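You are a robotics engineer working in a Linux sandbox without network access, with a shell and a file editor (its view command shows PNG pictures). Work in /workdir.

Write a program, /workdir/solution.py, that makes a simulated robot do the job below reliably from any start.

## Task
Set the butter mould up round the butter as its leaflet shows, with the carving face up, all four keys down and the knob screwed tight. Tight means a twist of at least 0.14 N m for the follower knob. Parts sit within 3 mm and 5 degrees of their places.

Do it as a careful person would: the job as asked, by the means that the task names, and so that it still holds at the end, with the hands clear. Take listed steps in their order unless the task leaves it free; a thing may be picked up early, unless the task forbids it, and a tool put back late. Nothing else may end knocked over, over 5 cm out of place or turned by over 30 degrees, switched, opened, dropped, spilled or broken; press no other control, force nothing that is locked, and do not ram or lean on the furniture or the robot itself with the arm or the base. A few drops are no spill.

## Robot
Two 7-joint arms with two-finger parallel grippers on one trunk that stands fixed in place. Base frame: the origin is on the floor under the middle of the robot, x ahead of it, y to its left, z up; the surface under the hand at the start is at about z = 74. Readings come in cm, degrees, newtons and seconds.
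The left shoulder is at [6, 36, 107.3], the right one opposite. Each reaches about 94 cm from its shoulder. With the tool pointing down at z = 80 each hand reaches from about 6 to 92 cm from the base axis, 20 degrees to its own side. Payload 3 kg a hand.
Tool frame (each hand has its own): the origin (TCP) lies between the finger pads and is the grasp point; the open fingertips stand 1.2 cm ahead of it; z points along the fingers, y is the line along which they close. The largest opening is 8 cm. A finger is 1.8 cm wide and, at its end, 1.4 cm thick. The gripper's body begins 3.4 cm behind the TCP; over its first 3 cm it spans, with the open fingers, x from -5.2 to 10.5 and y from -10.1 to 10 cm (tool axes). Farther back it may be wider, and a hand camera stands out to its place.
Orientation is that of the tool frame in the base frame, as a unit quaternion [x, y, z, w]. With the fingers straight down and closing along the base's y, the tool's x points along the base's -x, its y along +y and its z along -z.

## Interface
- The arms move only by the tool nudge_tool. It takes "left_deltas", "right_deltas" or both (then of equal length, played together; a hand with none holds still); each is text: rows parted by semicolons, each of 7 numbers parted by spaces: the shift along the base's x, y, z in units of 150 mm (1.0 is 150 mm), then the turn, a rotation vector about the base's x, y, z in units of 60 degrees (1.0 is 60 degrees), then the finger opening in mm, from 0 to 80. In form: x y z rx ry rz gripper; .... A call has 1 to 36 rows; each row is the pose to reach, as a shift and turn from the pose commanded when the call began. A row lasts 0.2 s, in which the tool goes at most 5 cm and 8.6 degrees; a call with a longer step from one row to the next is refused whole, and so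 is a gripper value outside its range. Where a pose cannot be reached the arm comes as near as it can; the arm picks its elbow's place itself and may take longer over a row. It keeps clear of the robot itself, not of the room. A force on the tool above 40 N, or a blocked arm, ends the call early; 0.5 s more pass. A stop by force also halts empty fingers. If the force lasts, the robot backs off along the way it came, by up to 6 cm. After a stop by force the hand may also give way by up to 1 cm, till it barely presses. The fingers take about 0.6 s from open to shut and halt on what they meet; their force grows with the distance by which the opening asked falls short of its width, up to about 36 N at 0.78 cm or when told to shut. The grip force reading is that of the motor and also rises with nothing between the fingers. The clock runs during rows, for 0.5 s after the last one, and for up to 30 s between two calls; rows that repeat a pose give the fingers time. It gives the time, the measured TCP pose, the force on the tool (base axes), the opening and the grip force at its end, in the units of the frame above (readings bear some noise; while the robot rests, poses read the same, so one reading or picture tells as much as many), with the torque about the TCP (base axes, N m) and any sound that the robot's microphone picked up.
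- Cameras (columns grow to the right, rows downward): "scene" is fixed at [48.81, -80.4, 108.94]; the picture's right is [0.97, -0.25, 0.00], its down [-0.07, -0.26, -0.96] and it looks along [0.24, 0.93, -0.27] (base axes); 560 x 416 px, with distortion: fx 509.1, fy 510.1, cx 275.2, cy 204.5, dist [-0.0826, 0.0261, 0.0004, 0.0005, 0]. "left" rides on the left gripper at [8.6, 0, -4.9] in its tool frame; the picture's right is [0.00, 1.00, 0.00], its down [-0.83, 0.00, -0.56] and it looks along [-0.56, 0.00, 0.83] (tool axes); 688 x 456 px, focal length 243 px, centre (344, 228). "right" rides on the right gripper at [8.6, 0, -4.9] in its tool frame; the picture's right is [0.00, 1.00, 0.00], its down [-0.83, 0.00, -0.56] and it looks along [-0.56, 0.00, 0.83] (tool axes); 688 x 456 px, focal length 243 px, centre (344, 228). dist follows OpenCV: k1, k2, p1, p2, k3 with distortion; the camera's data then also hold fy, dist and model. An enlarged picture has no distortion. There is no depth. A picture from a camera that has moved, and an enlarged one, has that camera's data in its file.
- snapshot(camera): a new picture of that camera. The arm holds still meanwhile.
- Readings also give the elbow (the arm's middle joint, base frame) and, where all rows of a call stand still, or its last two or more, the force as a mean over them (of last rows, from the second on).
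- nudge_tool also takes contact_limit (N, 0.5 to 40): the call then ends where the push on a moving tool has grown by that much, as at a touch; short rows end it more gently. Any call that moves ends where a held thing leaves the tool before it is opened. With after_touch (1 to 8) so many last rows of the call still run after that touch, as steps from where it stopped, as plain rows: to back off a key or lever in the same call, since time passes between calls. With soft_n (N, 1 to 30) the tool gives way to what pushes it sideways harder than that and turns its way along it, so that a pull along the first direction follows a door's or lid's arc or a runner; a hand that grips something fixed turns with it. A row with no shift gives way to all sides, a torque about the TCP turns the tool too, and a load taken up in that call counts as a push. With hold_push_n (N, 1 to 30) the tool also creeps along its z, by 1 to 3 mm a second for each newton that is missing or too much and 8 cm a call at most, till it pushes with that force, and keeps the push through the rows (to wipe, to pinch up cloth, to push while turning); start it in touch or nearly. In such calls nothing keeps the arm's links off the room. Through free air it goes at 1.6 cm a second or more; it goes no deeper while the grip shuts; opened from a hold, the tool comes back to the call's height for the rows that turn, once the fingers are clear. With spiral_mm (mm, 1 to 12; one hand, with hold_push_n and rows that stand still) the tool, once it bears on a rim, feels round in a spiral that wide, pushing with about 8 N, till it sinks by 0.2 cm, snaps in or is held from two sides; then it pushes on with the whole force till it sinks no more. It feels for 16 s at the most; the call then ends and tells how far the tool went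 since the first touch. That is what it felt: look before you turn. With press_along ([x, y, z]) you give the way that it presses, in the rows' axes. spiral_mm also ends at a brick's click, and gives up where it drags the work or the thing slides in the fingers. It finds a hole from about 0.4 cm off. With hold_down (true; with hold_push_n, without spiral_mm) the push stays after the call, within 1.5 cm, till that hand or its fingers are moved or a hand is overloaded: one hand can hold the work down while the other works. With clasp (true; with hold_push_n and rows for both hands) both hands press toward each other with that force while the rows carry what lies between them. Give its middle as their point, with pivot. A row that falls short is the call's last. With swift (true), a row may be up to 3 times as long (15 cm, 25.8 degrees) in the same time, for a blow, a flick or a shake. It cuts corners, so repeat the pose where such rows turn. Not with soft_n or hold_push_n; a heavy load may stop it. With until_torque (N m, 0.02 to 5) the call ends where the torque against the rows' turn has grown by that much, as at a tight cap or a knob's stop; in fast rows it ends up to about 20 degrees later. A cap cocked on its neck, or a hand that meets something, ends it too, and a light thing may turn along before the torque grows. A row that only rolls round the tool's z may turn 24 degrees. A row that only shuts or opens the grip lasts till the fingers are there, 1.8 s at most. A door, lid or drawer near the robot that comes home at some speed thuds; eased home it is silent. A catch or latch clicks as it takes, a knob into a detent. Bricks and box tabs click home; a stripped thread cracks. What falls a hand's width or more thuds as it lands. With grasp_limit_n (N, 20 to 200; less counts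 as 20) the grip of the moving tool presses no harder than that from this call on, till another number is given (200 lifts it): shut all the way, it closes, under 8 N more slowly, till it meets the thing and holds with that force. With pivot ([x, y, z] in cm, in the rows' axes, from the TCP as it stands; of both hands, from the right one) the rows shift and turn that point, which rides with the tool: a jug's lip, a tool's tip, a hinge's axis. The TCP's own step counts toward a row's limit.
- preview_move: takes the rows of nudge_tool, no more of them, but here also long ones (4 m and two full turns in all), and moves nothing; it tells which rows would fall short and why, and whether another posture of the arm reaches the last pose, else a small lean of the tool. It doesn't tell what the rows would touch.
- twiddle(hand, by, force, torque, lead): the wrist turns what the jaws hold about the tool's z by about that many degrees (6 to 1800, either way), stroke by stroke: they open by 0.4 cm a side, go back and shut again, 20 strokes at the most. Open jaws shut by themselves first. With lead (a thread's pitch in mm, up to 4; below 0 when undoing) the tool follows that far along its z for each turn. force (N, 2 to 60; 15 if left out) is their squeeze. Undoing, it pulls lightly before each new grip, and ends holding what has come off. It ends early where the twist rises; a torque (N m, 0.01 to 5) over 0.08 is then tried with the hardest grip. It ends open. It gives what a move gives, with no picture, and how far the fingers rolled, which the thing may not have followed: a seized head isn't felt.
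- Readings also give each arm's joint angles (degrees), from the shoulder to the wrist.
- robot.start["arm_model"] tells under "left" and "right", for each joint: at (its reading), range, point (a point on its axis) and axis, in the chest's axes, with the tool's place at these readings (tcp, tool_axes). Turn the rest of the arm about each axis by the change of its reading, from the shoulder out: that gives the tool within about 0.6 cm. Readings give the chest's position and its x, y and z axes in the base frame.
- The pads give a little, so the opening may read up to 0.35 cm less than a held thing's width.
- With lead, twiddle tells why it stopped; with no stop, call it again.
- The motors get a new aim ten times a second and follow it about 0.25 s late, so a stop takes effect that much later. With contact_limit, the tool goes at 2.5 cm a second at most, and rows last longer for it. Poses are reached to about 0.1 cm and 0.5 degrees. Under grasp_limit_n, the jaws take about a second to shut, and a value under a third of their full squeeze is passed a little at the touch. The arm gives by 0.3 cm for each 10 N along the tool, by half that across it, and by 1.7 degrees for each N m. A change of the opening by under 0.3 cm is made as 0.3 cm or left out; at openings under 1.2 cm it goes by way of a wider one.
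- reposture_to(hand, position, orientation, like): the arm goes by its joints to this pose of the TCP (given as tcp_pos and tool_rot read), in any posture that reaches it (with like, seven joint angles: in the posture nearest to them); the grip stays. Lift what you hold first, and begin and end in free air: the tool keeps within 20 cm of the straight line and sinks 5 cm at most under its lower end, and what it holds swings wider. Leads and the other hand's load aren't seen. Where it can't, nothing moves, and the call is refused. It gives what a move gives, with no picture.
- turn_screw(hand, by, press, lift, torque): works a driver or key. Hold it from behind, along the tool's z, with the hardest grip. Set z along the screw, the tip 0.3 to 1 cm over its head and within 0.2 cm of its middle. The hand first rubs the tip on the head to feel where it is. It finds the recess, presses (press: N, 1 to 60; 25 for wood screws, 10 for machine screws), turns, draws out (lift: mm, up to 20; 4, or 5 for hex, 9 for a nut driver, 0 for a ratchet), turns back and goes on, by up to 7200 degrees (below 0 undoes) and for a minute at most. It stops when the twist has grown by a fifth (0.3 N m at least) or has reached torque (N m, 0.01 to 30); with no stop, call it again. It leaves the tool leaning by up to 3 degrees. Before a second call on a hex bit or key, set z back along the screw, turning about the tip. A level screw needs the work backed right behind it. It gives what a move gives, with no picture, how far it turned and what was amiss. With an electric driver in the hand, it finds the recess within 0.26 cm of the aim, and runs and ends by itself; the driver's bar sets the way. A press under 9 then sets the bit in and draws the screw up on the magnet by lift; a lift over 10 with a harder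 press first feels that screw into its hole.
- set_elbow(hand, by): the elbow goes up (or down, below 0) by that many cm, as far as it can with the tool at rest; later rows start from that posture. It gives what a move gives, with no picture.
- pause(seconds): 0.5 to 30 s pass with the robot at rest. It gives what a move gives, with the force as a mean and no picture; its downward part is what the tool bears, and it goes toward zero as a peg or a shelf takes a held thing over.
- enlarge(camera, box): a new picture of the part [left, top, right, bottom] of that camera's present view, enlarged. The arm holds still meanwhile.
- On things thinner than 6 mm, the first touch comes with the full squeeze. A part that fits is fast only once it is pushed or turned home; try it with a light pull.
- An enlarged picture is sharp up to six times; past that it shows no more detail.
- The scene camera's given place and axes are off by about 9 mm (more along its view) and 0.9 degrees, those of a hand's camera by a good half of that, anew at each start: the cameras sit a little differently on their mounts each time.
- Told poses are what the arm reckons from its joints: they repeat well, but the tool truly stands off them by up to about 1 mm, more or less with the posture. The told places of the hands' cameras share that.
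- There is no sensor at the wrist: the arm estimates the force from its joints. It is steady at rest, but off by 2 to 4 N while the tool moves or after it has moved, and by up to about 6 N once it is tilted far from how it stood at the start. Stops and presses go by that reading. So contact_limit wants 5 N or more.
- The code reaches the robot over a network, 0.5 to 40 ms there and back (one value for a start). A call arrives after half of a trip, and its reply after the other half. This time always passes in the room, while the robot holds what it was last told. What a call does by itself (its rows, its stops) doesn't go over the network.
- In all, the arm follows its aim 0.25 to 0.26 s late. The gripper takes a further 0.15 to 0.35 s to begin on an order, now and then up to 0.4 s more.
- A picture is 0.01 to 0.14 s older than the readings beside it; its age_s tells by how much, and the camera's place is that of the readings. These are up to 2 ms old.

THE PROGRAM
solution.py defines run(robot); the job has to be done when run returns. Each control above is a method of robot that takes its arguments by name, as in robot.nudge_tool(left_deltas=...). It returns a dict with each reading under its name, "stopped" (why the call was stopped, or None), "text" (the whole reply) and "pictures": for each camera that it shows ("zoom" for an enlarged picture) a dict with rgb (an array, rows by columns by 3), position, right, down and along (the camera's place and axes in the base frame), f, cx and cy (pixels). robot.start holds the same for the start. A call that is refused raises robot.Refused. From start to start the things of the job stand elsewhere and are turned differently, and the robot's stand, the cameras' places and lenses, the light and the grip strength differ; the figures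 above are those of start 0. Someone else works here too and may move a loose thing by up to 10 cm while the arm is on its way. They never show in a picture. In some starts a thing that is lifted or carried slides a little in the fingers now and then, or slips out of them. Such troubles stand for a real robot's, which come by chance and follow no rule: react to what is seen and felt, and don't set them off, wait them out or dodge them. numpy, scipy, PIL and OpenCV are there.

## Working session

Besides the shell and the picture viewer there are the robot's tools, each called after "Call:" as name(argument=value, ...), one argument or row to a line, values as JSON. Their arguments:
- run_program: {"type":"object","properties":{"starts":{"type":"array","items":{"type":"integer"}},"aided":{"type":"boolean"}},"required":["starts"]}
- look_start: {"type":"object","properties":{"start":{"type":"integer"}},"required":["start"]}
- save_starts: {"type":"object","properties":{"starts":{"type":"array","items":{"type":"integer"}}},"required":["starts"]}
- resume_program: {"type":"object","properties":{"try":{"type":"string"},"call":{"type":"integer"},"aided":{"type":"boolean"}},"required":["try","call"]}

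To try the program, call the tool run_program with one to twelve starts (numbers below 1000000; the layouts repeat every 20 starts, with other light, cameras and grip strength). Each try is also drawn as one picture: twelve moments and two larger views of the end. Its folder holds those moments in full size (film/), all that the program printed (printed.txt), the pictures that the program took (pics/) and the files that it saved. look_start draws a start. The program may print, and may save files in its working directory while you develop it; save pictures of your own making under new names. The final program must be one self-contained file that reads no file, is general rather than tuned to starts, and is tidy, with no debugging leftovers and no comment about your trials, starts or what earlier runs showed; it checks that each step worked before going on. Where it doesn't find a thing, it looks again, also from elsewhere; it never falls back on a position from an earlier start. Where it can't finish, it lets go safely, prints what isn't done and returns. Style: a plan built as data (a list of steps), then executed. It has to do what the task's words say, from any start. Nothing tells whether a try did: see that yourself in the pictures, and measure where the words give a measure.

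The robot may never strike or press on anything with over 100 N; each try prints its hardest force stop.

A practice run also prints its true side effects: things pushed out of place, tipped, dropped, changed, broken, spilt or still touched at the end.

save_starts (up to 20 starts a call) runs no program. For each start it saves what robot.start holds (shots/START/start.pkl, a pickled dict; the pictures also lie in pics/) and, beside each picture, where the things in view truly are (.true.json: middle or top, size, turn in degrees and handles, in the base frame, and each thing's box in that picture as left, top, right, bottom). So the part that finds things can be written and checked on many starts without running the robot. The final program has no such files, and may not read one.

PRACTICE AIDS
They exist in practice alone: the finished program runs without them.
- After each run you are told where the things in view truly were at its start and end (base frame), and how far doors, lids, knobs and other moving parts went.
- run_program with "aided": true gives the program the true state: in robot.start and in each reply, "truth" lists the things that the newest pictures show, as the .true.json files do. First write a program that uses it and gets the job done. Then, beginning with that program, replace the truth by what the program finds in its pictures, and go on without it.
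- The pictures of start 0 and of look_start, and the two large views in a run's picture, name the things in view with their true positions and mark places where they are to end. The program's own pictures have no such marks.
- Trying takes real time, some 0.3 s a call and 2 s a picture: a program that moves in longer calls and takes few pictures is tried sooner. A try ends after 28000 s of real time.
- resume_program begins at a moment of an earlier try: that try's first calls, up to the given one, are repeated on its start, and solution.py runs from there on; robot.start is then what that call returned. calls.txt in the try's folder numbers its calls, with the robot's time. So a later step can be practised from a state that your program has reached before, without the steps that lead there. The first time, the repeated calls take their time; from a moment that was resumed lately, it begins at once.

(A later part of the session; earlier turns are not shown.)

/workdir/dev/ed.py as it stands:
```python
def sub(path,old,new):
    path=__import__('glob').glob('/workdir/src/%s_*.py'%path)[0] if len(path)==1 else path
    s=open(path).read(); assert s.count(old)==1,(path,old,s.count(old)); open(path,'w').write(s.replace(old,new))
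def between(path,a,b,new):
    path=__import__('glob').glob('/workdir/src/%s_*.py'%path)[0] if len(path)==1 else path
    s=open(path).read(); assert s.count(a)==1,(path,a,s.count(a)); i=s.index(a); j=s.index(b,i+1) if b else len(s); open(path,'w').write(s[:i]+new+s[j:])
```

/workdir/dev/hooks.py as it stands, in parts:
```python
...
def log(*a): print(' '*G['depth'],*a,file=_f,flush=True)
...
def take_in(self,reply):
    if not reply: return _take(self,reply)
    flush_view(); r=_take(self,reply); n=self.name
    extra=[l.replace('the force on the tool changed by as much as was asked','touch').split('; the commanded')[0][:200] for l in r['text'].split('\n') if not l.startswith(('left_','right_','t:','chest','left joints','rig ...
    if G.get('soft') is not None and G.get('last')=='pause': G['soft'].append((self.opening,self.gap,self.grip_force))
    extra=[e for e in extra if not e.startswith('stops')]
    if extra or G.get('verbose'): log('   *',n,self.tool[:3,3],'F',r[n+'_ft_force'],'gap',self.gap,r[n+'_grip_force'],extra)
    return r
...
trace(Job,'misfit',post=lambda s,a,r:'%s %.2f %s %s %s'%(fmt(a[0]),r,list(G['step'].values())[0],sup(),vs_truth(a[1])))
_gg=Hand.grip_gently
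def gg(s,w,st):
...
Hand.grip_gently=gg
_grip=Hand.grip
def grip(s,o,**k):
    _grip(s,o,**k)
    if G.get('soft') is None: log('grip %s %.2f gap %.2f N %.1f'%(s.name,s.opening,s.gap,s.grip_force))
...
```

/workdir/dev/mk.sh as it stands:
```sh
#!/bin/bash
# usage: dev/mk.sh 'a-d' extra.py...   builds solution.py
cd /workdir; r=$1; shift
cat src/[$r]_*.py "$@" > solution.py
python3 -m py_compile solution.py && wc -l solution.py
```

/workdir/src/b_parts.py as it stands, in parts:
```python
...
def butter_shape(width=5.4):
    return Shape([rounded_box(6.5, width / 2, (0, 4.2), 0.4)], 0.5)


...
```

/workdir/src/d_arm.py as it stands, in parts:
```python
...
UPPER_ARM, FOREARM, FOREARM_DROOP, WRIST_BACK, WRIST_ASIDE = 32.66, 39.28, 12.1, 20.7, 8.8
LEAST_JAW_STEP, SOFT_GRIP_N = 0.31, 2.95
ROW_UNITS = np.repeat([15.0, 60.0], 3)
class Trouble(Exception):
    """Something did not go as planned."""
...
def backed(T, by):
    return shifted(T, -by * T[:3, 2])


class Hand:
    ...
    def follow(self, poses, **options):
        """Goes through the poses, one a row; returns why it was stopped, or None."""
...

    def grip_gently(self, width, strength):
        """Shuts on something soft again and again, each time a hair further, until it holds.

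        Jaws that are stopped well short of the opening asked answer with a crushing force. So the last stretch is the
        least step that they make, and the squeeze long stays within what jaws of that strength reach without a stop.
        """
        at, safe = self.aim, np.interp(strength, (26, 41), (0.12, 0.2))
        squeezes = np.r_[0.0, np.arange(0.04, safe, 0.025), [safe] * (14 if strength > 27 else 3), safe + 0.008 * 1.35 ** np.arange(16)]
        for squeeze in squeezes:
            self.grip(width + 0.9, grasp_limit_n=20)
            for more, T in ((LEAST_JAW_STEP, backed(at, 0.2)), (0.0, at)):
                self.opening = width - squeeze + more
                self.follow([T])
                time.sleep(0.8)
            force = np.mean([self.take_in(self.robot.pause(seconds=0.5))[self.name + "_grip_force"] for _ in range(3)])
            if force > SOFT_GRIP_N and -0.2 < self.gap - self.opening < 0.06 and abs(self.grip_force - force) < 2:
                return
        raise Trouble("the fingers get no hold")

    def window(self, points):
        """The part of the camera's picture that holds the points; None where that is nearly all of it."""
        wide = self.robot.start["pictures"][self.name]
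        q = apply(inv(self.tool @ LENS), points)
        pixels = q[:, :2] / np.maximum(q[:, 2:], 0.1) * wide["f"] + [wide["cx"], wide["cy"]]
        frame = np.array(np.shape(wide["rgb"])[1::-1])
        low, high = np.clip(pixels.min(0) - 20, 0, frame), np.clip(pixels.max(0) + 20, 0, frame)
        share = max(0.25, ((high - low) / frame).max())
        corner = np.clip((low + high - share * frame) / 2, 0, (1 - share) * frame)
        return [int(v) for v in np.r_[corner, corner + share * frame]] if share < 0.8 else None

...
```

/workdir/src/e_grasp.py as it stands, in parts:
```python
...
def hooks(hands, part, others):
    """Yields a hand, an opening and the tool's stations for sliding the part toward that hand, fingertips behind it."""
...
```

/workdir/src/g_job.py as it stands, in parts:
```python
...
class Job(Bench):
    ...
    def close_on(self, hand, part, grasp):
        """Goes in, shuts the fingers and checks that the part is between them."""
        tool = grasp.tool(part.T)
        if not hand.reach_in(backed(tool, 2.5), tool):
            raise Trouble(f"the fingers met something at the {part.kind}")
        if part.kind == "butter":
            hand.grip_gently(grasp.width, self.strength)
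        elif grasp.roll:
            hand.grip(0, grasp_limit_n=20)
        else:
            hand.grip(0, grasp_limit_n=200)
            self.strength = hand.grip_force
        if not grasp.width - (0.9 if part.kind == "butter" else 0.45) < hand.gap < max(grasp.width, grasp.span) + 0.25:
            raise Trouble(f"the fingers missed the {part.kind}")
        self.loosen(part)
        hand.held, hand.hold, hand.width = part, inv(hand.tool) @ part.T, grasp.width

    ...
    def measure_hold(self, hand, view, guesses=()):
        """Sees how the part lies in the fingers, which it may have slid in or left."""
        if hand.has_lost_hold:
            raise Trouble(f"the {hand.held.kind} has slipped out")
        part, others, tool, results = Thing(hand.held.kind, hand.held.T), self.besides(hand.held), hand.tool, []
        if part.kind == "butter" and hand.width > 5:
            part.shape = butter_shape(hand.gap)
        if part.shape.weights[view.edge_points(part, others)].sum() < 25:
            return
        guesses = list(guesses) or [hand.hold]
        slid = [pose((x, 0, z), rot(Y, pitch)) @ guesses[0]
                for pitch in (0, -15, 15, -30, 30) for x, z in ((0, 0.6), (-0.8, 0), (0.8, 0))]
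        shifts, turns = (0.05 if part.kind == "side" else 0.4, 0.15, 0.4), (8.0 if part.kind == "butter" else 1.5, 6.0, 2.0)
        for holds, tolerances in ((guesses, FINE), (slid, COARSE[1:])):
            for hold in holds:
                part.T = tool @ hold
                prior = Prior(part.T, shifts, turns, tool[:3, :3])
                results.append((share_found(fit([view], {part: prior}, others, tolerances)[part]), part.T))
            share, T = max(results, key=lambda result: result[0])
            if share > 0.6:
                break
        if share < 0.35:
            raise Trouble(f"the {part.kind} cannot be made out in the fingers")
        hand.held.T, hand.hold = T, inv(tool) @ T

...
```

Call:
resume_program(
  try="019_start42",
  call=117,
)

```text
start 42: the program ran to its end; ended at 359 s after 75 calls; force stops 0; side effects: bm butter broken; picture: runs/059_start42/film.png
truly, at the start (base frame, cm): mould sole middle [74.1, -0.3, 75.4], turned -100.0 degrees; mould end middle [66.6, 37.2, 78.5], turned -92.0 degrees; mould side middle [78.3, 27.8, 78.0], turned -92.0 degrees; mould end middle [66.4, 31.2, 78.5], turned -92.0 degrees; mould side middle [83.8, 27.6, 78.0], turned -92.0 degrees; mould key middle [71.7, 24.5, 77.2], turned -92.0 degrees; mould key middle [71.5, 18.5, 77.2], turned -92.0 degrees; mould key middle [66.7, 24.7, 77.2], turned -92.0 degrees; mould key middle [66.5, 18.7, 77.2], turned -92.0 degrees; carved print plate middle [69.1, -35.7, 75.8], turned -27.0 degrees; butter block middle [87.9, -25.2, 76.8], turned 91.0 degrees; mould follower middle [52.5, -29.9, 76.4], turned -11.0 degrees; follower knob middle [59.7, 19.0, 77.6], turned -74.0 degrees; mould parts board middle [71.4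, -27.5, 74.6], turned -89.0 degrees
truly, at the end (base frame, cm): mould sole middle [63.9, -0.4, 75.4], turned -100.0 degrees; mould end middle [65.3, 7.4, 79.5], turned 80.0 degrees; mould side middle [78.3, 27.8, 78.0], turned -92.0 degrees; mould end middle [62.5, -8.1, 79.5], turned 80.0 degrees; mould side middle [83.8, 27.6, 78.0], turned -92.0 degrees; mould key middle [71.7, 24.5, 77.2], turned -92.0 degrees; mould key middle [71.5, 18.5, 77.2], turned -92.0 degrees; mould key middle [66.7, 24.7, 77.2], turned -92.0 degrees; mould key middle [66.5, 18.7, 77.2], turned -92.0 degrees; carved print plate middle [63.9, -0.4, 77.1], turned -100.0 degrees; butter block middle [79.6, -25.4, 77.4], turned 91.0 degrees; mould follower middle [52.5, -29.9, 76.4], turned -11.0 degrees; follower knob middle [60.0, 19.1, 77.6], turned -12.0 degrees; mould parts board middle [71.4, -27.5, 74.6], turned -89.0 degrees; mould leaflet middle [101.4, -6.1, 87.3], turned -91.0 degrees; striped shirt middle [72.2, 54.6, 77.0], its own corners (two of the hem, then the upper outer ends) [[73.3, 51.4, 74.9], [74.0, 54.0, 74.1], [80.8, 60.4, 74.1], [62.2, 51.9, 74.2]], the middle of its top edge [70.5, 58.9, 74.2], 21% lying open
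```

```bash
cd /workdir; cat runs/059*/log.txt
```

```text
5.10 5.13/1.6 5.12/0.0 5.12/1.6 5.12/0.5 
5.05 5.13/2.8 5.13/1.8 5.12/2.2 5.12/2.0 
5.00 5.02/3.1 5.02/3.5 5.02/3.1 5.02/3.8 lift 5.02/2.8 5.02/3.0 5.02/3.6 5.02/3.6 5.02/3.1 5.02/2.6
5.00 5.02/3.8 5.02/3.8 5.02/3.6 5.02/3.4 lift 5.02/4.0 5.02/3.2! 5.02/3.2 5.02/3.5 5.02/3.2 5.02/3.8
5.00 4.74/15.8 4.74/15.0 4.74/15.2 4.74/14.8 
4.95 4.69/16.1 5.03/1.1 4.69/15.1 4.69/15.1 
4.90 4.67/16.3 4.66/15.6 4.66/16.4 4.66/16.0 
4.85 4.64/17.1 4.62/16.5 4.62/16.0 4.62/16.3 
4.80 4.61/17.0 4.57/16.2 4.57/16.7 4.57/16.5 
4.75 4.56/17.5 4.56/17.7 4.56/17.0 4.56/16.4 
```

```bash
cd /workdir; ls runs/052_start54 runs/059_start42; cat runs/059_start42/printed.txt | head -3; for r in runs/04[5-9]* runs/05[0-2]*; do echo "== $r"; head -c 700 $r/log.txt; done
```

```text
runs/052_start54:
calls.txt
film
film.png
log.txt
printed.txt
solution.py

runs/059_start42:
calls.txt
film
film.png
log.txt
printed.txt
solution.py
== runs/045_start69

 5.4: 5.6>5.31/1.2 5.6>5.34/1.3 
 5.3: 5.3>5.18/4.4 5.3>5.34/1.4 
 5.25: 5.3>5.28/1.8 5.4>5.18/4.1 
 5.205: 6.2>5.25/2.4 5.5>5.18/4.4 5.3>5.18/0.1 
 5.18: 5.2>5.18/0.1 == runs/046_start62

 5.4: 5.5>5.50/0.0 5.5>5.50/0.1 
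 5.3: 5.5>5.26/2.4 5.5>5.46/0.0 
 5.25: 6.0>5.22/3.2 5.5>5.26/2.3 
 5.205: 5.4>5.24/3.1 5.8>5.22/2.9 5.5>5.12/6.2 5.5>5.26/2.7 6.0>5.22/2.8 6.0>5.26/2.5 6.0>5.22/3.1 6.0>5.26/2.8 5.5>5.22/3.3 5.6>5.26/2.5 6.0>5.22/2.9 5.2>5.16/5.3 5.5>5.22/3.7 5.5>5.26/2.0 6.0>5.22/2.9 5.5>5.26/2.4 5.5>5.24/2.8 5.5>5.26/1.9 6.0>5.22/3.0 5.4>5.26/2.3 5.5>5.22/3.0 5.5>5.26/2.5 5.5>5.24/2.7 5.5>5.26/2.0 5.5>5.22/3.3 
 5.18: 6.0>5.14/5.7 5.5>5.16/0.1 == runs/047_start62

move20
 1.30s 5.50/0.0 5.20/0.0 5.20/0.0 5.20/0.0 5.20/0.1
 1.30s 5.50/0.1 5.20/0.1 5.20/0.0 5.20/0.0 5.20/0.0
 1.30s 5.50/0.1 5.20/0.1 5.20/0.1 5.20/0.1 5.20/0.0
 1.30s 6.00/0.1 5.20/0.1 5.20/0.0 5.20/0.2 5.20/0.1
 1.30s 5.52/0.1 5.22/0.0 5.22/0.1 5.22/0.1 5.22/0.0
 1.30s 6.00/0.1 5.20/0.0 5.20/0.0 5.20/0.0 5.20/0.0
 1.30s 6.00/0.0 5.20/0.1 5.20/0.0 5.20/0.2 5.20/0.1
 1.30s 6.00/0.0 5.20/0.1 5.20/0.0 5.20/0.2 5.20/0.0

only20
 1.90s 5.20/0.1 5.20/0.2 5.20/0.0 5.20/0.1 5.20/0.1
 1.80s 5.22/0.1 5.22/0.0 5.22/0.1 5.22/0.1 5.22/0.1
 1.80s 5.20/0.1 5.20/0.1 5.20/0.0 5.20/0.0 5.20/0.0
 1.90s 5.20/0.0 5.20/0.1 5.20/0.1 5.20/0.0 5.20/0.0
 2.00s 5.20/0.1 5.20/0.0 5.20/0.0 5.20/0.0 5.20/0.0
 1.70s 5== runs/048_start69

 5.33: 5.57>5.38>5.38/2.7(1.2s) 5.63>5.38>5.38/1.7(1.3s) 5.63>5.38>5.38/0.9(1.2s) 2.6 2.3 1.7 3.4 2.4 2.6 1.8 0.2 2.7 2.2 3.4 3.6 2.3 2.4 1.9 2.8 2.3 3.7 3.7 2.5 1.3 2.5 2.8 1.0 3.4 2.5 1.3 
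 5.3: 5.63>5.18>5.18/3.7(0.7s) 5.60>5.34>5.34/1.8(1.3s) 5.63>5.22>5.22/3.8(1.2s) 4.4 4.2 3.9 2.1 2.9 3.8 6.3 2.3 2.3 2.3 1.9 3.8 3.3 4.2 4.4 2.4 2.2 4.2 2.4 2.6 2.3 3.9 2.3 2.8 1.8 1.4 2.9 
 5.27: 5.54>5.34>5.31/2.3(1.2s) 5.54>5.31>5.31/2.2(1.2s) 5.60>5.18>5.18/3.5(1.3s) 3.8 3.3 4.2 4.1 3.5 2.7 2.1 0.0 BREAK 5.63 4.74 15.0 5.25
== runs/049_start69
T 13 two.16/200 w 5.37 5.22 4.67
T 28 two.16/200 w 5.04 4.9 4.9
T 38 two.16/200 w 4.79 4.67 4.67
T 45 two.10 w 4.56 4.48 4.48
two.10 B........T . 2.1 B 4.9
two.13 B........ . 2.3 B 3.8
two.16 ......... . 2.5 B 0.0
two.16/200 ..TB.TBT. . 2.3 B 4.2
staged.16 ........B . 2.7 B 1.2
w 4.56
== runs/050_start69
T 0 made w 5.37 5.22 5.22
T 1 back w 5.04 4.93 4.93
T 2 back.5 w 4.82 4.74 4.74
T 4 back w 4.70 4.54 4.54
made T. . 2.7 B 0.0
    4.61/2.7
back TT . 0.0 B 0.0
   
back.5 T . 0.0 B 0.0
   
w 4.70
== runs/051_start69
5.28>5.18/3.9 5.28>5.18/4.3 5.30>5.18/3.9 5.24>5.18/3.8 5.30>5.22/3.4 5.30>5.18/3.7 5.28>5.18/3.4 5.24>5.18/3.7 5.28>5.18/3.5 5.30>5.18/3.7 5.33>5.22/3.8 5.30>5.18/3.9 none 5.24>5.18/3.6 5.26>5.18/4.3 5.28>5.18/4.1 5.36>5.22/3.5 5.26>5.18/3.6 5.33>5.18/3.9 5.28>5.18/3.7 5.26>5.18/3.4 5.28>5.18/4.2 5.30>5.18/4.2 5.33>5.22/3.7 5.26>5.18/3.8 5.28>5.18/3.9 5.26>5.18/4.6 5.28>5.18/4.3 5.33>5.22/3.9 5.28>5.18/3.4 BREAK 5.21 4.67 15.5 5.18 0.2
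== runs/052_start54

5.36: 5.40/1.3 5.40/0.3 5.40/0.1 5.38/1.9 
5.32: 5.38/2.0 5.35/2.3 5.23/3.0 5.21/3.5 
5.28: 4.94/5.6 5.33/2.2 5.18/2.8 5.16/3.2 
5.24: 5.16/3.5 4.90/6.1 5.30/2.8 5.26/1.3 
5.20: 5.26/2.3 5.23/2.4 (4.87/16.4)5.23/1.0 (4.87/16.9)5.23/6.6 
```

```bash
cd /workdir; cat > solution.py <<'E'
import time, numpy as np
def run(robot):
    f=open('log.txt','w')
    def g(o,dz=0,**k): return robot.nudge_tool(right_deltas="0 0 %f 0 0 0 %.2f"%(dz/15,o*10),**k)
    def S(r): return '%.2f/%.1f z%.2f t%.1f'%(r['right_finger_gap'],r['right_grip_force'],r['right_tcp_pos'][2],r['t'])
    def T(r): return [l[:300] for l in r['text'].split('\n') if not l.startswith(('left_','right_','t:','chest','left joints','right joints','stops so far'))]
    print(S(g(6.3,grasp_limit_n=20)),file=f)
    for by,force,lead in ((-6,4,-1),(6,4,-1),(-12,4,-4),(12,4,-4)):
        try:
            r=robot.twiddle(hand='right',by=by,force=force,lead=lead)
            print(by,S(r),T(r),S(robot.pause(seconds=2)),file=f,flush=True)
        except robot.Refused as e: print('refused',e,file=f)
        g(6.3)
    g(8)
E
```

```text
(no output)
```

Call:
resume_program(
  try="019_start42",
  call=117,
)

```text
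start 42: the program ran to its end; ended at 292 s after 14 calls; force stops 0; side effects: bm butter broken; picture: runs/060_start42/film.png
truly, at the start (base frame, cm): mould sole middle [74.1, -0.3, 75.4], turned -100.0 degrees; mould end middle [66.6, 37.2, 78.5], turned -92.0 degrees; mould side middle [78.3, 27.8, 78.0], turned -92.0 degrees; mould end middle [66.4, 31.2, 78.5], turned -92.0 degrees; mould side middle [83.8, 27.6, 78.0], turned -92.0 degrees; mould key middle [71.7, 24.5, 77.2], turned -92.0 degrees; mould key middle [71.5, 18.5, 77.2], turned -92.0 degrees; mould key middle [66.7, 24.7, 77.2], turned -92.0 degrees; mould key middle [66.5, 18.7, 77.2], turned -92.0 degrees; carved print plate middle [69.1, -35.7, 75.8], turned -27.0 degrees; butter block middle [87.9, -25.2, 76.8], turned 91.0 degrees; mould follower middle [52.5, -29.9, 76.4], turned -11.0 degrees; follower knob middle [59.7, 19.0, 77.6], turned -74.0 degrees; mould parts board middle [71.4, -27.5, 74.6], turned -89.0 degrees
truly, at the end (base frame, cm): mould sole middle [63.9, -0.4, 75.4], turned -100.0 degrees; mould end middle [65.3, 7.4, 79.5], turned 80.0 degrees; mould side middle [78.3, 27.8, 78.0], turned -92.0 degrees; mould end middle [62.5, -8.1, 79.5], turned 80.0 degrees; mould side middle [83.8, 27.6, 78.0], turned -92.0 degrees; mould key middle [71.7, 24.5, 77.2], turned -92.0 degrees; mould key middle [71.5, 18.5, 77.2], turned -92.0 degrees; mould key middle [66.7, 24.7, 77.2], turned -92.0 degrees; mould key middle [66.5, 18.7, 77.2], turned -92.0 degrees; carved print plate middle [63.9, -0.4, 77.1], turned -100.0 degrees; butter block middle [79.5, -25.4, 77.4], turned 91.0 degrees; mould follower middle [52.5, -29.9, 76.4], turned -11.0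 degrees; follower knob middle [60.0, 19.1, 77.6], turned -12.0 degrees; mould parts board middle [71.4, -27.5, 74.6], turned -89.0 degrees; mould leaflet middle [101.4, -6.1, 87.3], turned -91.0 degrees; striped shirt middle [72.2, 54.6, 77.0], its own corners (two of the hem, then the upper outer ends) [[73.3, 51.4, 74.9], [74.0, 54.0, 74.1], [80.8, 60.4, 74.1], [62.2, 51.9, 74.2]], the middle of its top edge [70.5, 58.9, 74.2], 21% lying open
```

```bash
cd /workdir; cat runs/060*/log.txt
```

```text
6.31/0.0 z77.55 t257.0
-6 6.70/0.1 z77.56 t261.8 ['fingers rolled: -6.0', 'strokes: 1'] 6.70/0.0 z77.56 t264.4
6 6.43/0.0 z77.59 t270.5 ['fingers rolled: 6.0', 'strokes: 1'] 6.43/0.2 z77.59 t273.0
-12 6.34/0.0 z77.61 t279.0 ['fingers rolled: -12.0', 'strokes: 1'] 6.34/0.0 z77.61 t281.5
12 6.21/0.0 z77.62 t287.4 ['fingers rolled: 12.0', 'strokes: 1'] 6.21/0.1 z77.62 t289.9
```

```bash
cd /workdir; cat > solution.py <<'E'
import time, numpy as np, cv2
def run(robot):
    f=open('log.txt','w')
    def g(o,dz=0,**k): return robot.nudge_tool(right_deltas="0 0 %f 0 0 0 %.2f"%(dz/15,o*10),**k)
    def S(r): return '%.2f/%.1f'%(r['right_finger_gap'],r['right_grip_force'])
    def pic(n): cv2.imwrite('p%d.png'%n,robot.snapshot(camera='right')['pictures']['right']['rgb'][...,::-1])
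    g(6.3,grasp_limit_n=20); pic(0)
    for i in range(12):
        g(6.3); g(5.5,0.2); r=g(5.2,-0.2); p=robot.pause(seconds=0.5)
        print(S(r),S(p),file=f,flush=True)
        if r['right_grip_force']>8 or p['right_grip_force']<1.3: break
    pic(1); time.sleep(5); print('later',S(robot.pause(seconds=5)),file=f)
    for z in range(6):
        r=g(5.2,0.25); print('up',S(r),r['right_ft_force'][2],r['stopped'],file=f)
    pic(2)
    g(5.2,-1.5); g(8); time.sleep(1); pic(3)
E
```

```text
(no output)
```

Call:
resume_program(
  try="019_start42",
  call=117,
)

```text
start 42: the program ran to its end; ended at 284 s after 22 calls; force stops 0; side effects: none; picture: runs/061_start42/film.png
truly, at the start (base frame, cm): mould sole middle [74.1, -0.3, 75.4], turned -100.0 degrees; mould end middle [66.6, 37.2, 78.5], turned -92.0 degrees; mould side middle [78.3, 27.8, 78.0], turned -92.0 degrees; mould end middle [66.4, 31.2, 78.5], turned -92.0 degrees; mould side middle [83.8, 27.6, 78.0], turned -92.0 degrees; mould key middle [71.7, 24.5, 77.2], turned -92.0 degrees; mould key middle [71.5, 18.5, 77.2], turned -92.0 degrees; mould key middle [66.7, 24.7, 77.2], turned -92.0 degrees; mould key middle [66.5, 18.7, 77.2], turned -92.0 degrees; carved print plate middle [69.1, -35.7, 75.8], turned -27.0 degrees; butter block middle [87.9, -25.2, 76.8], turned 91.0 degrees; mould follower middle [52.5, -29.9, 76.4], turned -11.0 degrees; follower knob middle [59.7, 19.0, 77.6], turned -74.0 degrees; mould parts board middle [71.4, -27.5, 74.6], turned -89.0 degrees
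truly, at the end (base frame, cm): mould sole middle [63.9, -0.4, 75.4], turned -100.0 degrees; mould end middle [65.3, 7.4, 79.5], turned 80.0 degrees; mould side middle [78.3, 27.8, 78.0], turned -92.0 degrees; mould end middle [62.5, -8.1, 79.5], turned 80.0 degrees; mould side middle [83.8, 27.6, 78.0], turned -92.0 degrees; mould key middle [71.7, 24.5, 77.2], turned -92.0 degrees; mould key middle [71.5, 18.5, 77.2], turned -92.0 degrees; mould key middle [66.7, 24.7, 77.2], turned -92.0 degrees; mould key middle [66.5, 18.7, 77.2], turned -92.0 degrees; carved print plate middle [63.9, -0.4, 77.1], turned -100.0 degrees; butter block middle [79.6, -25.4, 77.4], turned 91.0 degrees; mould follower middle [52.5, -29.9, 76.4], turned -11.0 degrees; follower knob middle [60.0, 19.1, 77.6], turned -12.0 degrees; mould parts board middle [71.4, -27.5, 74.6], turned -89.0 degrees; mould leaflet middle [101.4, -6.1, 87.3], turned -91.0 degrees; striped shirt middle [72.2, 54.6, 77.0], its own corners (two of the hem, then the upper outer ends) [[73.3, 51.4, 74.9], [74.0, 54.0, 74.1], [80.8, 60.4, 74.1], [62.2, 51.9, 74.2]], the middle of its top edge [70.5, 58.9, 74.2], 21% lying open
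```

```bash
cd /workdir; cat runs/061*/log.txt; python3 -c "
import cv2,numpy as np,glob
d=glob.glob('runs/061*')[0]
a=[cv2.imread(d+'/p%d.png'%i)[130:456,130:560] for i in range(4)]
cv2.imwrite('v/b.png',np.vstack([np.hstack(a[:2]),np.hstack(a[2:])]))"
```

```text
5.22/3.0 5.22/3.1
4.90/15.3 5.25/0.8
later 5.22/0.9
up 5.24/1.4 -0.6 None
up 5.24/0.7 -1.5 None
up 5.24/0.7 -2.5 None
up 5.24/0.8 -3.2 None
up 5.24/0.9 -3.5 None
up 5.24/1.0 -3.1 None
```

View /workdir/v/b.png

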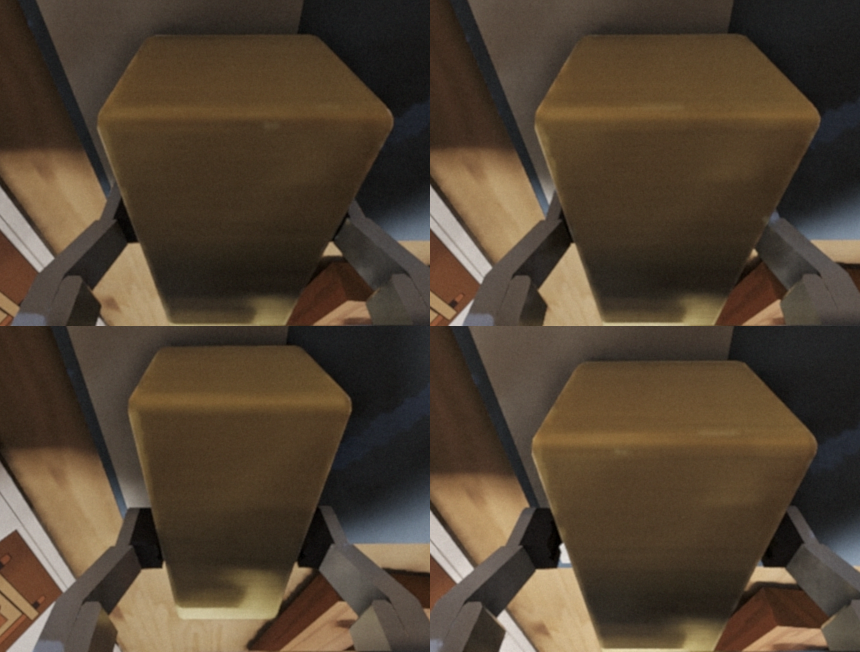

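```bash
cd /workdir; cat > dev/bv.py <<'E'
import time, numpy as np
def run(robot):
    f=open('log.txt','w')
    def g(o,dz=0,**k): return robot.nudge_tool(right_deltas="0 0 %f 0 0 0 %.2f"%(dz/15,o*10),**k)
    def end(r):
        p=robot.pause(seconds=0.5); q=robot.pause(seconds=0.5); return [(x['right_finger_gap'],x['right_grip_force']) for x in (r,p,q)]
    def two(s,lim=20):
        g(a+1.2,grasp_limit_n=lim); g(a+s,0.2); time.sleep(0.8); return end(g(a,-0.2))
    def still(s,lim=20):
        g(a+1.2,grasp_limit_n=lim); g(a+s); time.sleep(0.8); return end(g(a))
    P={'.31':lambda:two(.31),'.45':lambda:two(.45),'.55':lambda:two(.55),'.7':lambda:two(.7),'.85':lambda:two(.85),'1.0':lambda:two(1.0),'.31/200':lambda:two(.31,200),'.6/200':lambda:two(.6,200),'s.55':lambda:still(.55)}
    res={k:[] for k in P}
    for a in (5.2,5.1,5.0): two(.31),two(.31)
    a=A
    for i in range(N):
        for k in P: res[k].append(P[k]())
    for k,v in res.items():
        v=np.array(v); T=v[:,:,1].max(1)>7
        print(k,''.join('T' if t else '%d'%x for t,x in zip(T,v[:,2,1])),'last %.2f/%.1f'%tuple(v[~T,2].mean(0)),'peak %.2f/%.1f'%(v[:,:,0].min(),v[:,:,1].max()),file=f)
    g(8)
E
(echo 'A=4.96;N=14'; cat dev/bv.py) > solution.py
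```

```text
(no output)
```

Call:
resume_program(
  try="019_start42",
  call=117,
)

```text
start 42: the program ran to its end; ended at 1103 s after 661 calls; force stops 0; side effects: none; picture: runs/062_start42/film.png
truly, at the start (base frame, cm): mould sole middle [74.1, -0.3, 75.4], turned -100.0 degrees; mould end middle [66.6, 37.2, 78.5], turned -92.0 degrees; mould side middle [78.3, 27.8, 78.0], turned -92.0 degrees; mould end middle [66.4, 31.2, 78.5], turned -92.0 degrees; mould side middle [83.8, 27.6, 78.0], turned -92.0 degrees; mould key middle [71.7, 24.5, 77.2], turned -92.0 degrees; mould key middle [71.5, 18.5, 77.2], turned -92.0 degrees; mould key middle [66.7, 24.7, 77.2], turned -92.0 degrees; mould key middle [66.5, 18.7, 77.2], turned -92.0 degrees; carved print plate middle [69.1, -35.7, 75.8], turned -27.0 degrees; butter block middle [87.9, -25.2, 76.8], turned 91.0 degrees; mould follower middle [52.5, -29.9, 76.4], turned -11.0 degrees; follower knob middle [59.7, 19.0, 77.6], turned -74.0 degrees; mould parts board middle [71.4, -27.5, 74.6], turned -89.0 degrees
truly, at the end (base frame, cm): mould sole middle [63.9, -0.4, 75.4], turned -100.0 degrees; mould end middle [65.3, 7.4, 79.5], turned 80.0 degrees; mould side middle [78.3, 27.8, 78.0], turned -92.0 degrees; mould end middle [62.5, -8.1, 79.5], turned 80.0 degrees; mould side middle [83.8, 27.6, 78.0], turned -92.0 degrees; mould key middle [71.7, 24.5, 77.2], turned -92.0 degrees; mould key middle [71.5, 18.5, 77.2], turned -92.0 degrees; mould key middle [66.7, 24.7, 77.2], turned -92.0 degrees; mould key middle [66.5, 18.7, 77.2], turned -92.0 degrees; carved print plate middle [63.9, -0.4, 77.1], turned -100.0 degrees; butter block middle [80.2, -25.0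, 77.4], turned 91.0 degrees; mould follower middle [52.4, -29.9, 76.4], turned -10.0 degrees; follower knob middle [60.0, 19.1, 77.6], turned -12.0 degrees; mould parts board middle [71.4, -27.5, 74.6], turned -88.0 degrees; mould leaflet middle [101.4, -6.1, 87.3], turned -91.0 degrees; striped shirt middle [72.2, 54.6, 77.0], its own corners (two of the hem, then the upper outer ends) [[73.3, 51.4, 74.9], [74.0, 54.0, 74.1], [80.8, 60.4, 74.1], [62.2, 51.9, 74.2]], the middle of its top edge [70.5, 58.9, 74.2], 21% lying open
```

```bash
cd /workdir; cat runs/062*/log.txt
```

```text
.31 2T2TTTT1T15TT0 last 4.99/2.2 peak 4.67/15.4
.45 2TTTTT22TT0TTT last 4.96/1.9 peak 4.67/16.1
.55 1TTTTT122TTTTT last 5.02/2.0 peak 4.66/15.8
.7 3TTTTTT22T1330 last 4.98/2.3 peak 4.67/16.5
.85 T1TTT2T123212T last 5.01/2.1 peak 4.67/15.9
1.0 TT2T1TT11TTTTT last 5.01/1.6 peak 4.66/15.8
.31/200 TT1TTTTT235TTT last 4.95/3.0 peak 4.66/15.9
.6/200 1TTTT1TT12TTT1 last 5.01/1.8 peak 4.67/15.5
s.55 2T1T2TT11111TT last 5.01/1.7 peak 4.66/18.6
```

```bash
cd /workdir; cat dev/ed.py; python3 - <<'E'
exec(open('/workdir/dev/ed.py').read())
between('d','    def grip_gently(','    def window(','''    def squeeze(self, opening):
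        """Opens, and shuts to that opening by a last step that is the least the jaws make; returns grip forces read in turn."""
        at = self.aim
        self.grip(opening + 1.0, grasp_limit_n=20)
        for self.opening, T in ((opening + LEAST_JAW_STEP, backed(at, 0.2)), (opening, at)):
            self.follow([T])
            time.sleep(0.8)
        forces = []
        while len(forces) < 4 and min(forces, default=np.inf) > SOFT_GRIP_N - 0.7:
            self.take_in(self.robot.pause(seconds=0.5))
            forces.append(self.grip_force)
        return forces

    def grip_gently(self, width, strength):
        """Shuts on something soft again and again, each time further, until it holds.

        Jaws that are stopped well short of the opening asked may answer with most of their force, so strong ones
        go on by a hair at a time once they touch. Weak ones hold only with a deep squeeze, and go there at once.
        """
        weak, least = strength < WEAK_JAWS_N, width - 0.52
        opening = width - 0.22 if weak else width + 0.06
        for _ in range(10 if weak else 120):
            forces = self.squeeze(opening)
            if len(forces) == 4 and np.mean(forces) > SOFT_GRIP_N and np.ptp(forces) < 2.5:
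                return
            opening = (opening + least) / 2 if weak else max(least, opening - (0.003 if forces[-1] > 0.7 else 0.02))
        raise Trouble("the fingers get no hold")

''')
sub('d','LEAST_JAW_STEP, SOFT_GRIP_N = 0.31, 2.95','LEAST_JAW_STEP, SOFT_GRIP_N, WEAK_JAWS_N = 0.31, 3.0, 24.5')
sub('g','''            hand.grip_gently(grasp.width, self.strength)
''','''            hand.grip_gently(grasp.width, self.strength)
            if grasp.width > 5:
                part.shape = butter_shape(min(grasp.width, hand.gap + 0.1 + hand.grip_force / 40))
''')
sub('g','part.shape = butter_shape(hand.gap)\n','part.shape = butter_shape(hand.gap + hand.grip_force / 100)\n')
s=open('dev/hooks.py').read()
a=s.index('_gg=Hand.grip_gently'); b=s.index('_grip=Hand.grip\n')
s=s[:a]+'''_gg=Hand.grip_gently; _sq=Hand.squeeze
def sq(s,o):
    F=_sq(s,o); G['soft'].append('%.2f>%.2f/%.1f'%(o,s.gap,np.mean(F))); return F
Hand.squeeze=sq
def gg(s,w,st):
    G['soft']=[]
    try: _gg(s,w,st)
    finally:
        a=G['soft']; G['soft']=None
        log('closings %.0fN n%d'%(st,len(a)),*a[::-1])
Hand.grip_gently=gg
'''+s[b:]
s=s.replace("""    if G.get('soft') is not None and G.get('last')=='pause': G['soft'].append((self.opening,self.gap,self.grip_force))
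""","")
open('dev/hooks.py','w').write(s)
E
dev/mk.sh a-h dev/hooks.py; grep -n -A12 'closings' runs/054_start91/log.txt | cut -c1-210 | tail -12; grep -B3 -A4 'relocate key' runs/054_start9[14]/log.txt | cut -c1-230
```

```text
def sub(path,old,new):
    path=__import__('glob').glob('/workdir/src/%s_*.py'%path)[0] if len(path)==1 else path
    s=open(path).read(); assert s.count(old)==1,(path,old,s.count(old)); open(path,'w').write(s.replace(old,new))
def between(path,a,b,new):
    path=__import__('glob').glob('/workdir/src/%s_*.py'%path)[0] if len(path)==1 else path
    s=open(path).read(); assert s.count(a)==1,(path,a,s.count(a)); i=s.index(a); j=s.index(b,i+1) if b else len(s); open(path,'w').write(s[:i]+new+s[j:])
1941 solution.py
95-  grip_gently right n7 5.24 gap 5.27 N 5.4
96-  measure_hold v48 tcp[-0.1   0.03  2.47] lean[ 0.17 -0.06 -0.98] but 74/85 true[-0.07  0.01 -0.08] 
97-     * right [ 86.7  -34.32  88.44] F [-0.3, 0.4, -4.2] gap 5.2 2.9 ['stopped in row 2 (right hand): the held thing left the tool']
98-  !! fit_part the right hand stopped in row 2 (right hand): the held thing left the tool; the commanded pose is now the measured one
99- > recover call 179 t 337.5
100-  > inspect call 180 t 341.1
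101-   examine [v49,v50] sole@[57.18 -9.6  75.45]/179/t0 sol 298/389 end 296/411 end 309/404 pla 431/484 true[ 0.12  0.   -0.05] 
102-   misfit [v49,v50] 0.09 [ 0.01 -0.04 -0.01 -0.19  0.23 -0.01] end 298/410 true[ 0.09  0.01 -0.03] 
103-   misfit [v49,v50] 0.06 [-0.05 -0.01  0.01 -0.04  0.38  0.09] end 312/404 true[ 0.14  0.03 -0.06] 
104-   misfit [v49,v50] 0.07 [ 0.01 -0.06  0.03 -0.35 -0.01  0.08] pla 429/484 true[ 0.11  0.06 -0.03] 
105- > fit_part butter 0 call 186 t 362.0
106-  measure_hold v51 tcp[-0.1  -0.06  2.85] lean[ 0.19 -0.02 -0.98] but 4/19 true[-0.04 -0.08 -0.01] 
runs/054_start91/log.txt- > fit_part key 0 call 289 t 561.6
runs/054_start91/log.txt-  choose_pick key@[70.55  7.02 77.2 ]/-99/t1 [left,G(p[0.  0.  5.4] z[ 0.  0. -1.] y[1. 0. 0.] w2.2 r0 o4.800000000000001)] J[  62.09    1.82   43.59 -163.54] 
runs/054_start91/log.txt-  confirm v81 False key@[70.55  7.02 77.2 ]/-99/t1 step[ 0.06  0.05  0.01  0.   -0.04  0.14] rac 19/40 key 22/58 key 19/59 key 18/58 key 17/59 true[ 2.15 -0.12 -0.  ] 
runs/054_start91/log.txt:  > relocate key@[70.55  7.02 77.2 ]/-99/t1 call 293 t 573.9
runs/054_start91/log.txt-   > relocate rack@[77.01 15.71 74.9 ]/-99/t0 call 293 t 573.9
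runs/054_start91/log.txt-    best_in rack 0.93 rack@[78.96 15.46 74.86]/-99/t0 (6s)
runs/054_start91/log.txt-    examine [v83,v84] rack@[78.95 15.45 74.86]/-99/t0 rac 271/337 key 106/120 key 97/119 key 97/110 key 96/109 true[0.05 0.05 0.04] 
runs/054_start91/log.txt-   confirm v85 True key@[72.65  6.82 77.18]/-99/t1 step[ 0.12  0.01  0.02 -0.03 -0.05  0.01] rac 22/23 key 45/58 key 50/58 key 49/59 key 48/59 true[0.05 0.08 0.02] 
--
runs/054_start94/log.txt- > fit_part key 0 call 228 t 442.6
runs/054_start94/log.txt-  choose_pick key@[71.92 20.57 77.23]/-89/t0 [left,G(p[0.  0.  5.4] z[ 0.  0. -1.] y[1. 0. 0.] w2.2 r0 o4.800000000000001)] J[  59.19    0.39   39.9  -165.62] 
runs/054_start94/log.txt-  confirm v69 False key@[71.92 20.57 77.23]/-89/t0 step[ 0.02 -0.1  -0.02  0.01  0.02  0.21] rac 19/37 key 22/58 key 16/59 key 2/13 key 4/19 true[ 1.08  0.03 -0.03] 
runs/054_start94/log.txt:  > relocate key@[71.92 20.57 77.23]/-89/t0 call 230 t 447.4
runs/054_start94/log.txt-   > relocate rack@[76.81 30.16 74.92]/-89/t0 call 230 t 447.4
runs/054_start94/log.txt-    best_in rack 0.93 rack@[77.72 30.1  74.9 ]/-89/t0 (5s)
runs/054_start94/log.txt-    examine [v71,v72] rack@[77.66 30.08 74.89]/-89/t0 rac 278/337 key 109/120 key 96/119 key 107/120 key 105/119 true[0.04 0.12 0.01] 
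runs/054_start94/log.txt-   confirm v73 True key@[73.03 20.51 77.2 ]/-89/t4 step[ 0.05  0.01  0.02 -0.02  0.03 -0.1 ] rac 20/21 key 52/58 key 54/59 key 51/60 key 54/59 true[-0.03  0.09 -0.  ] 
```

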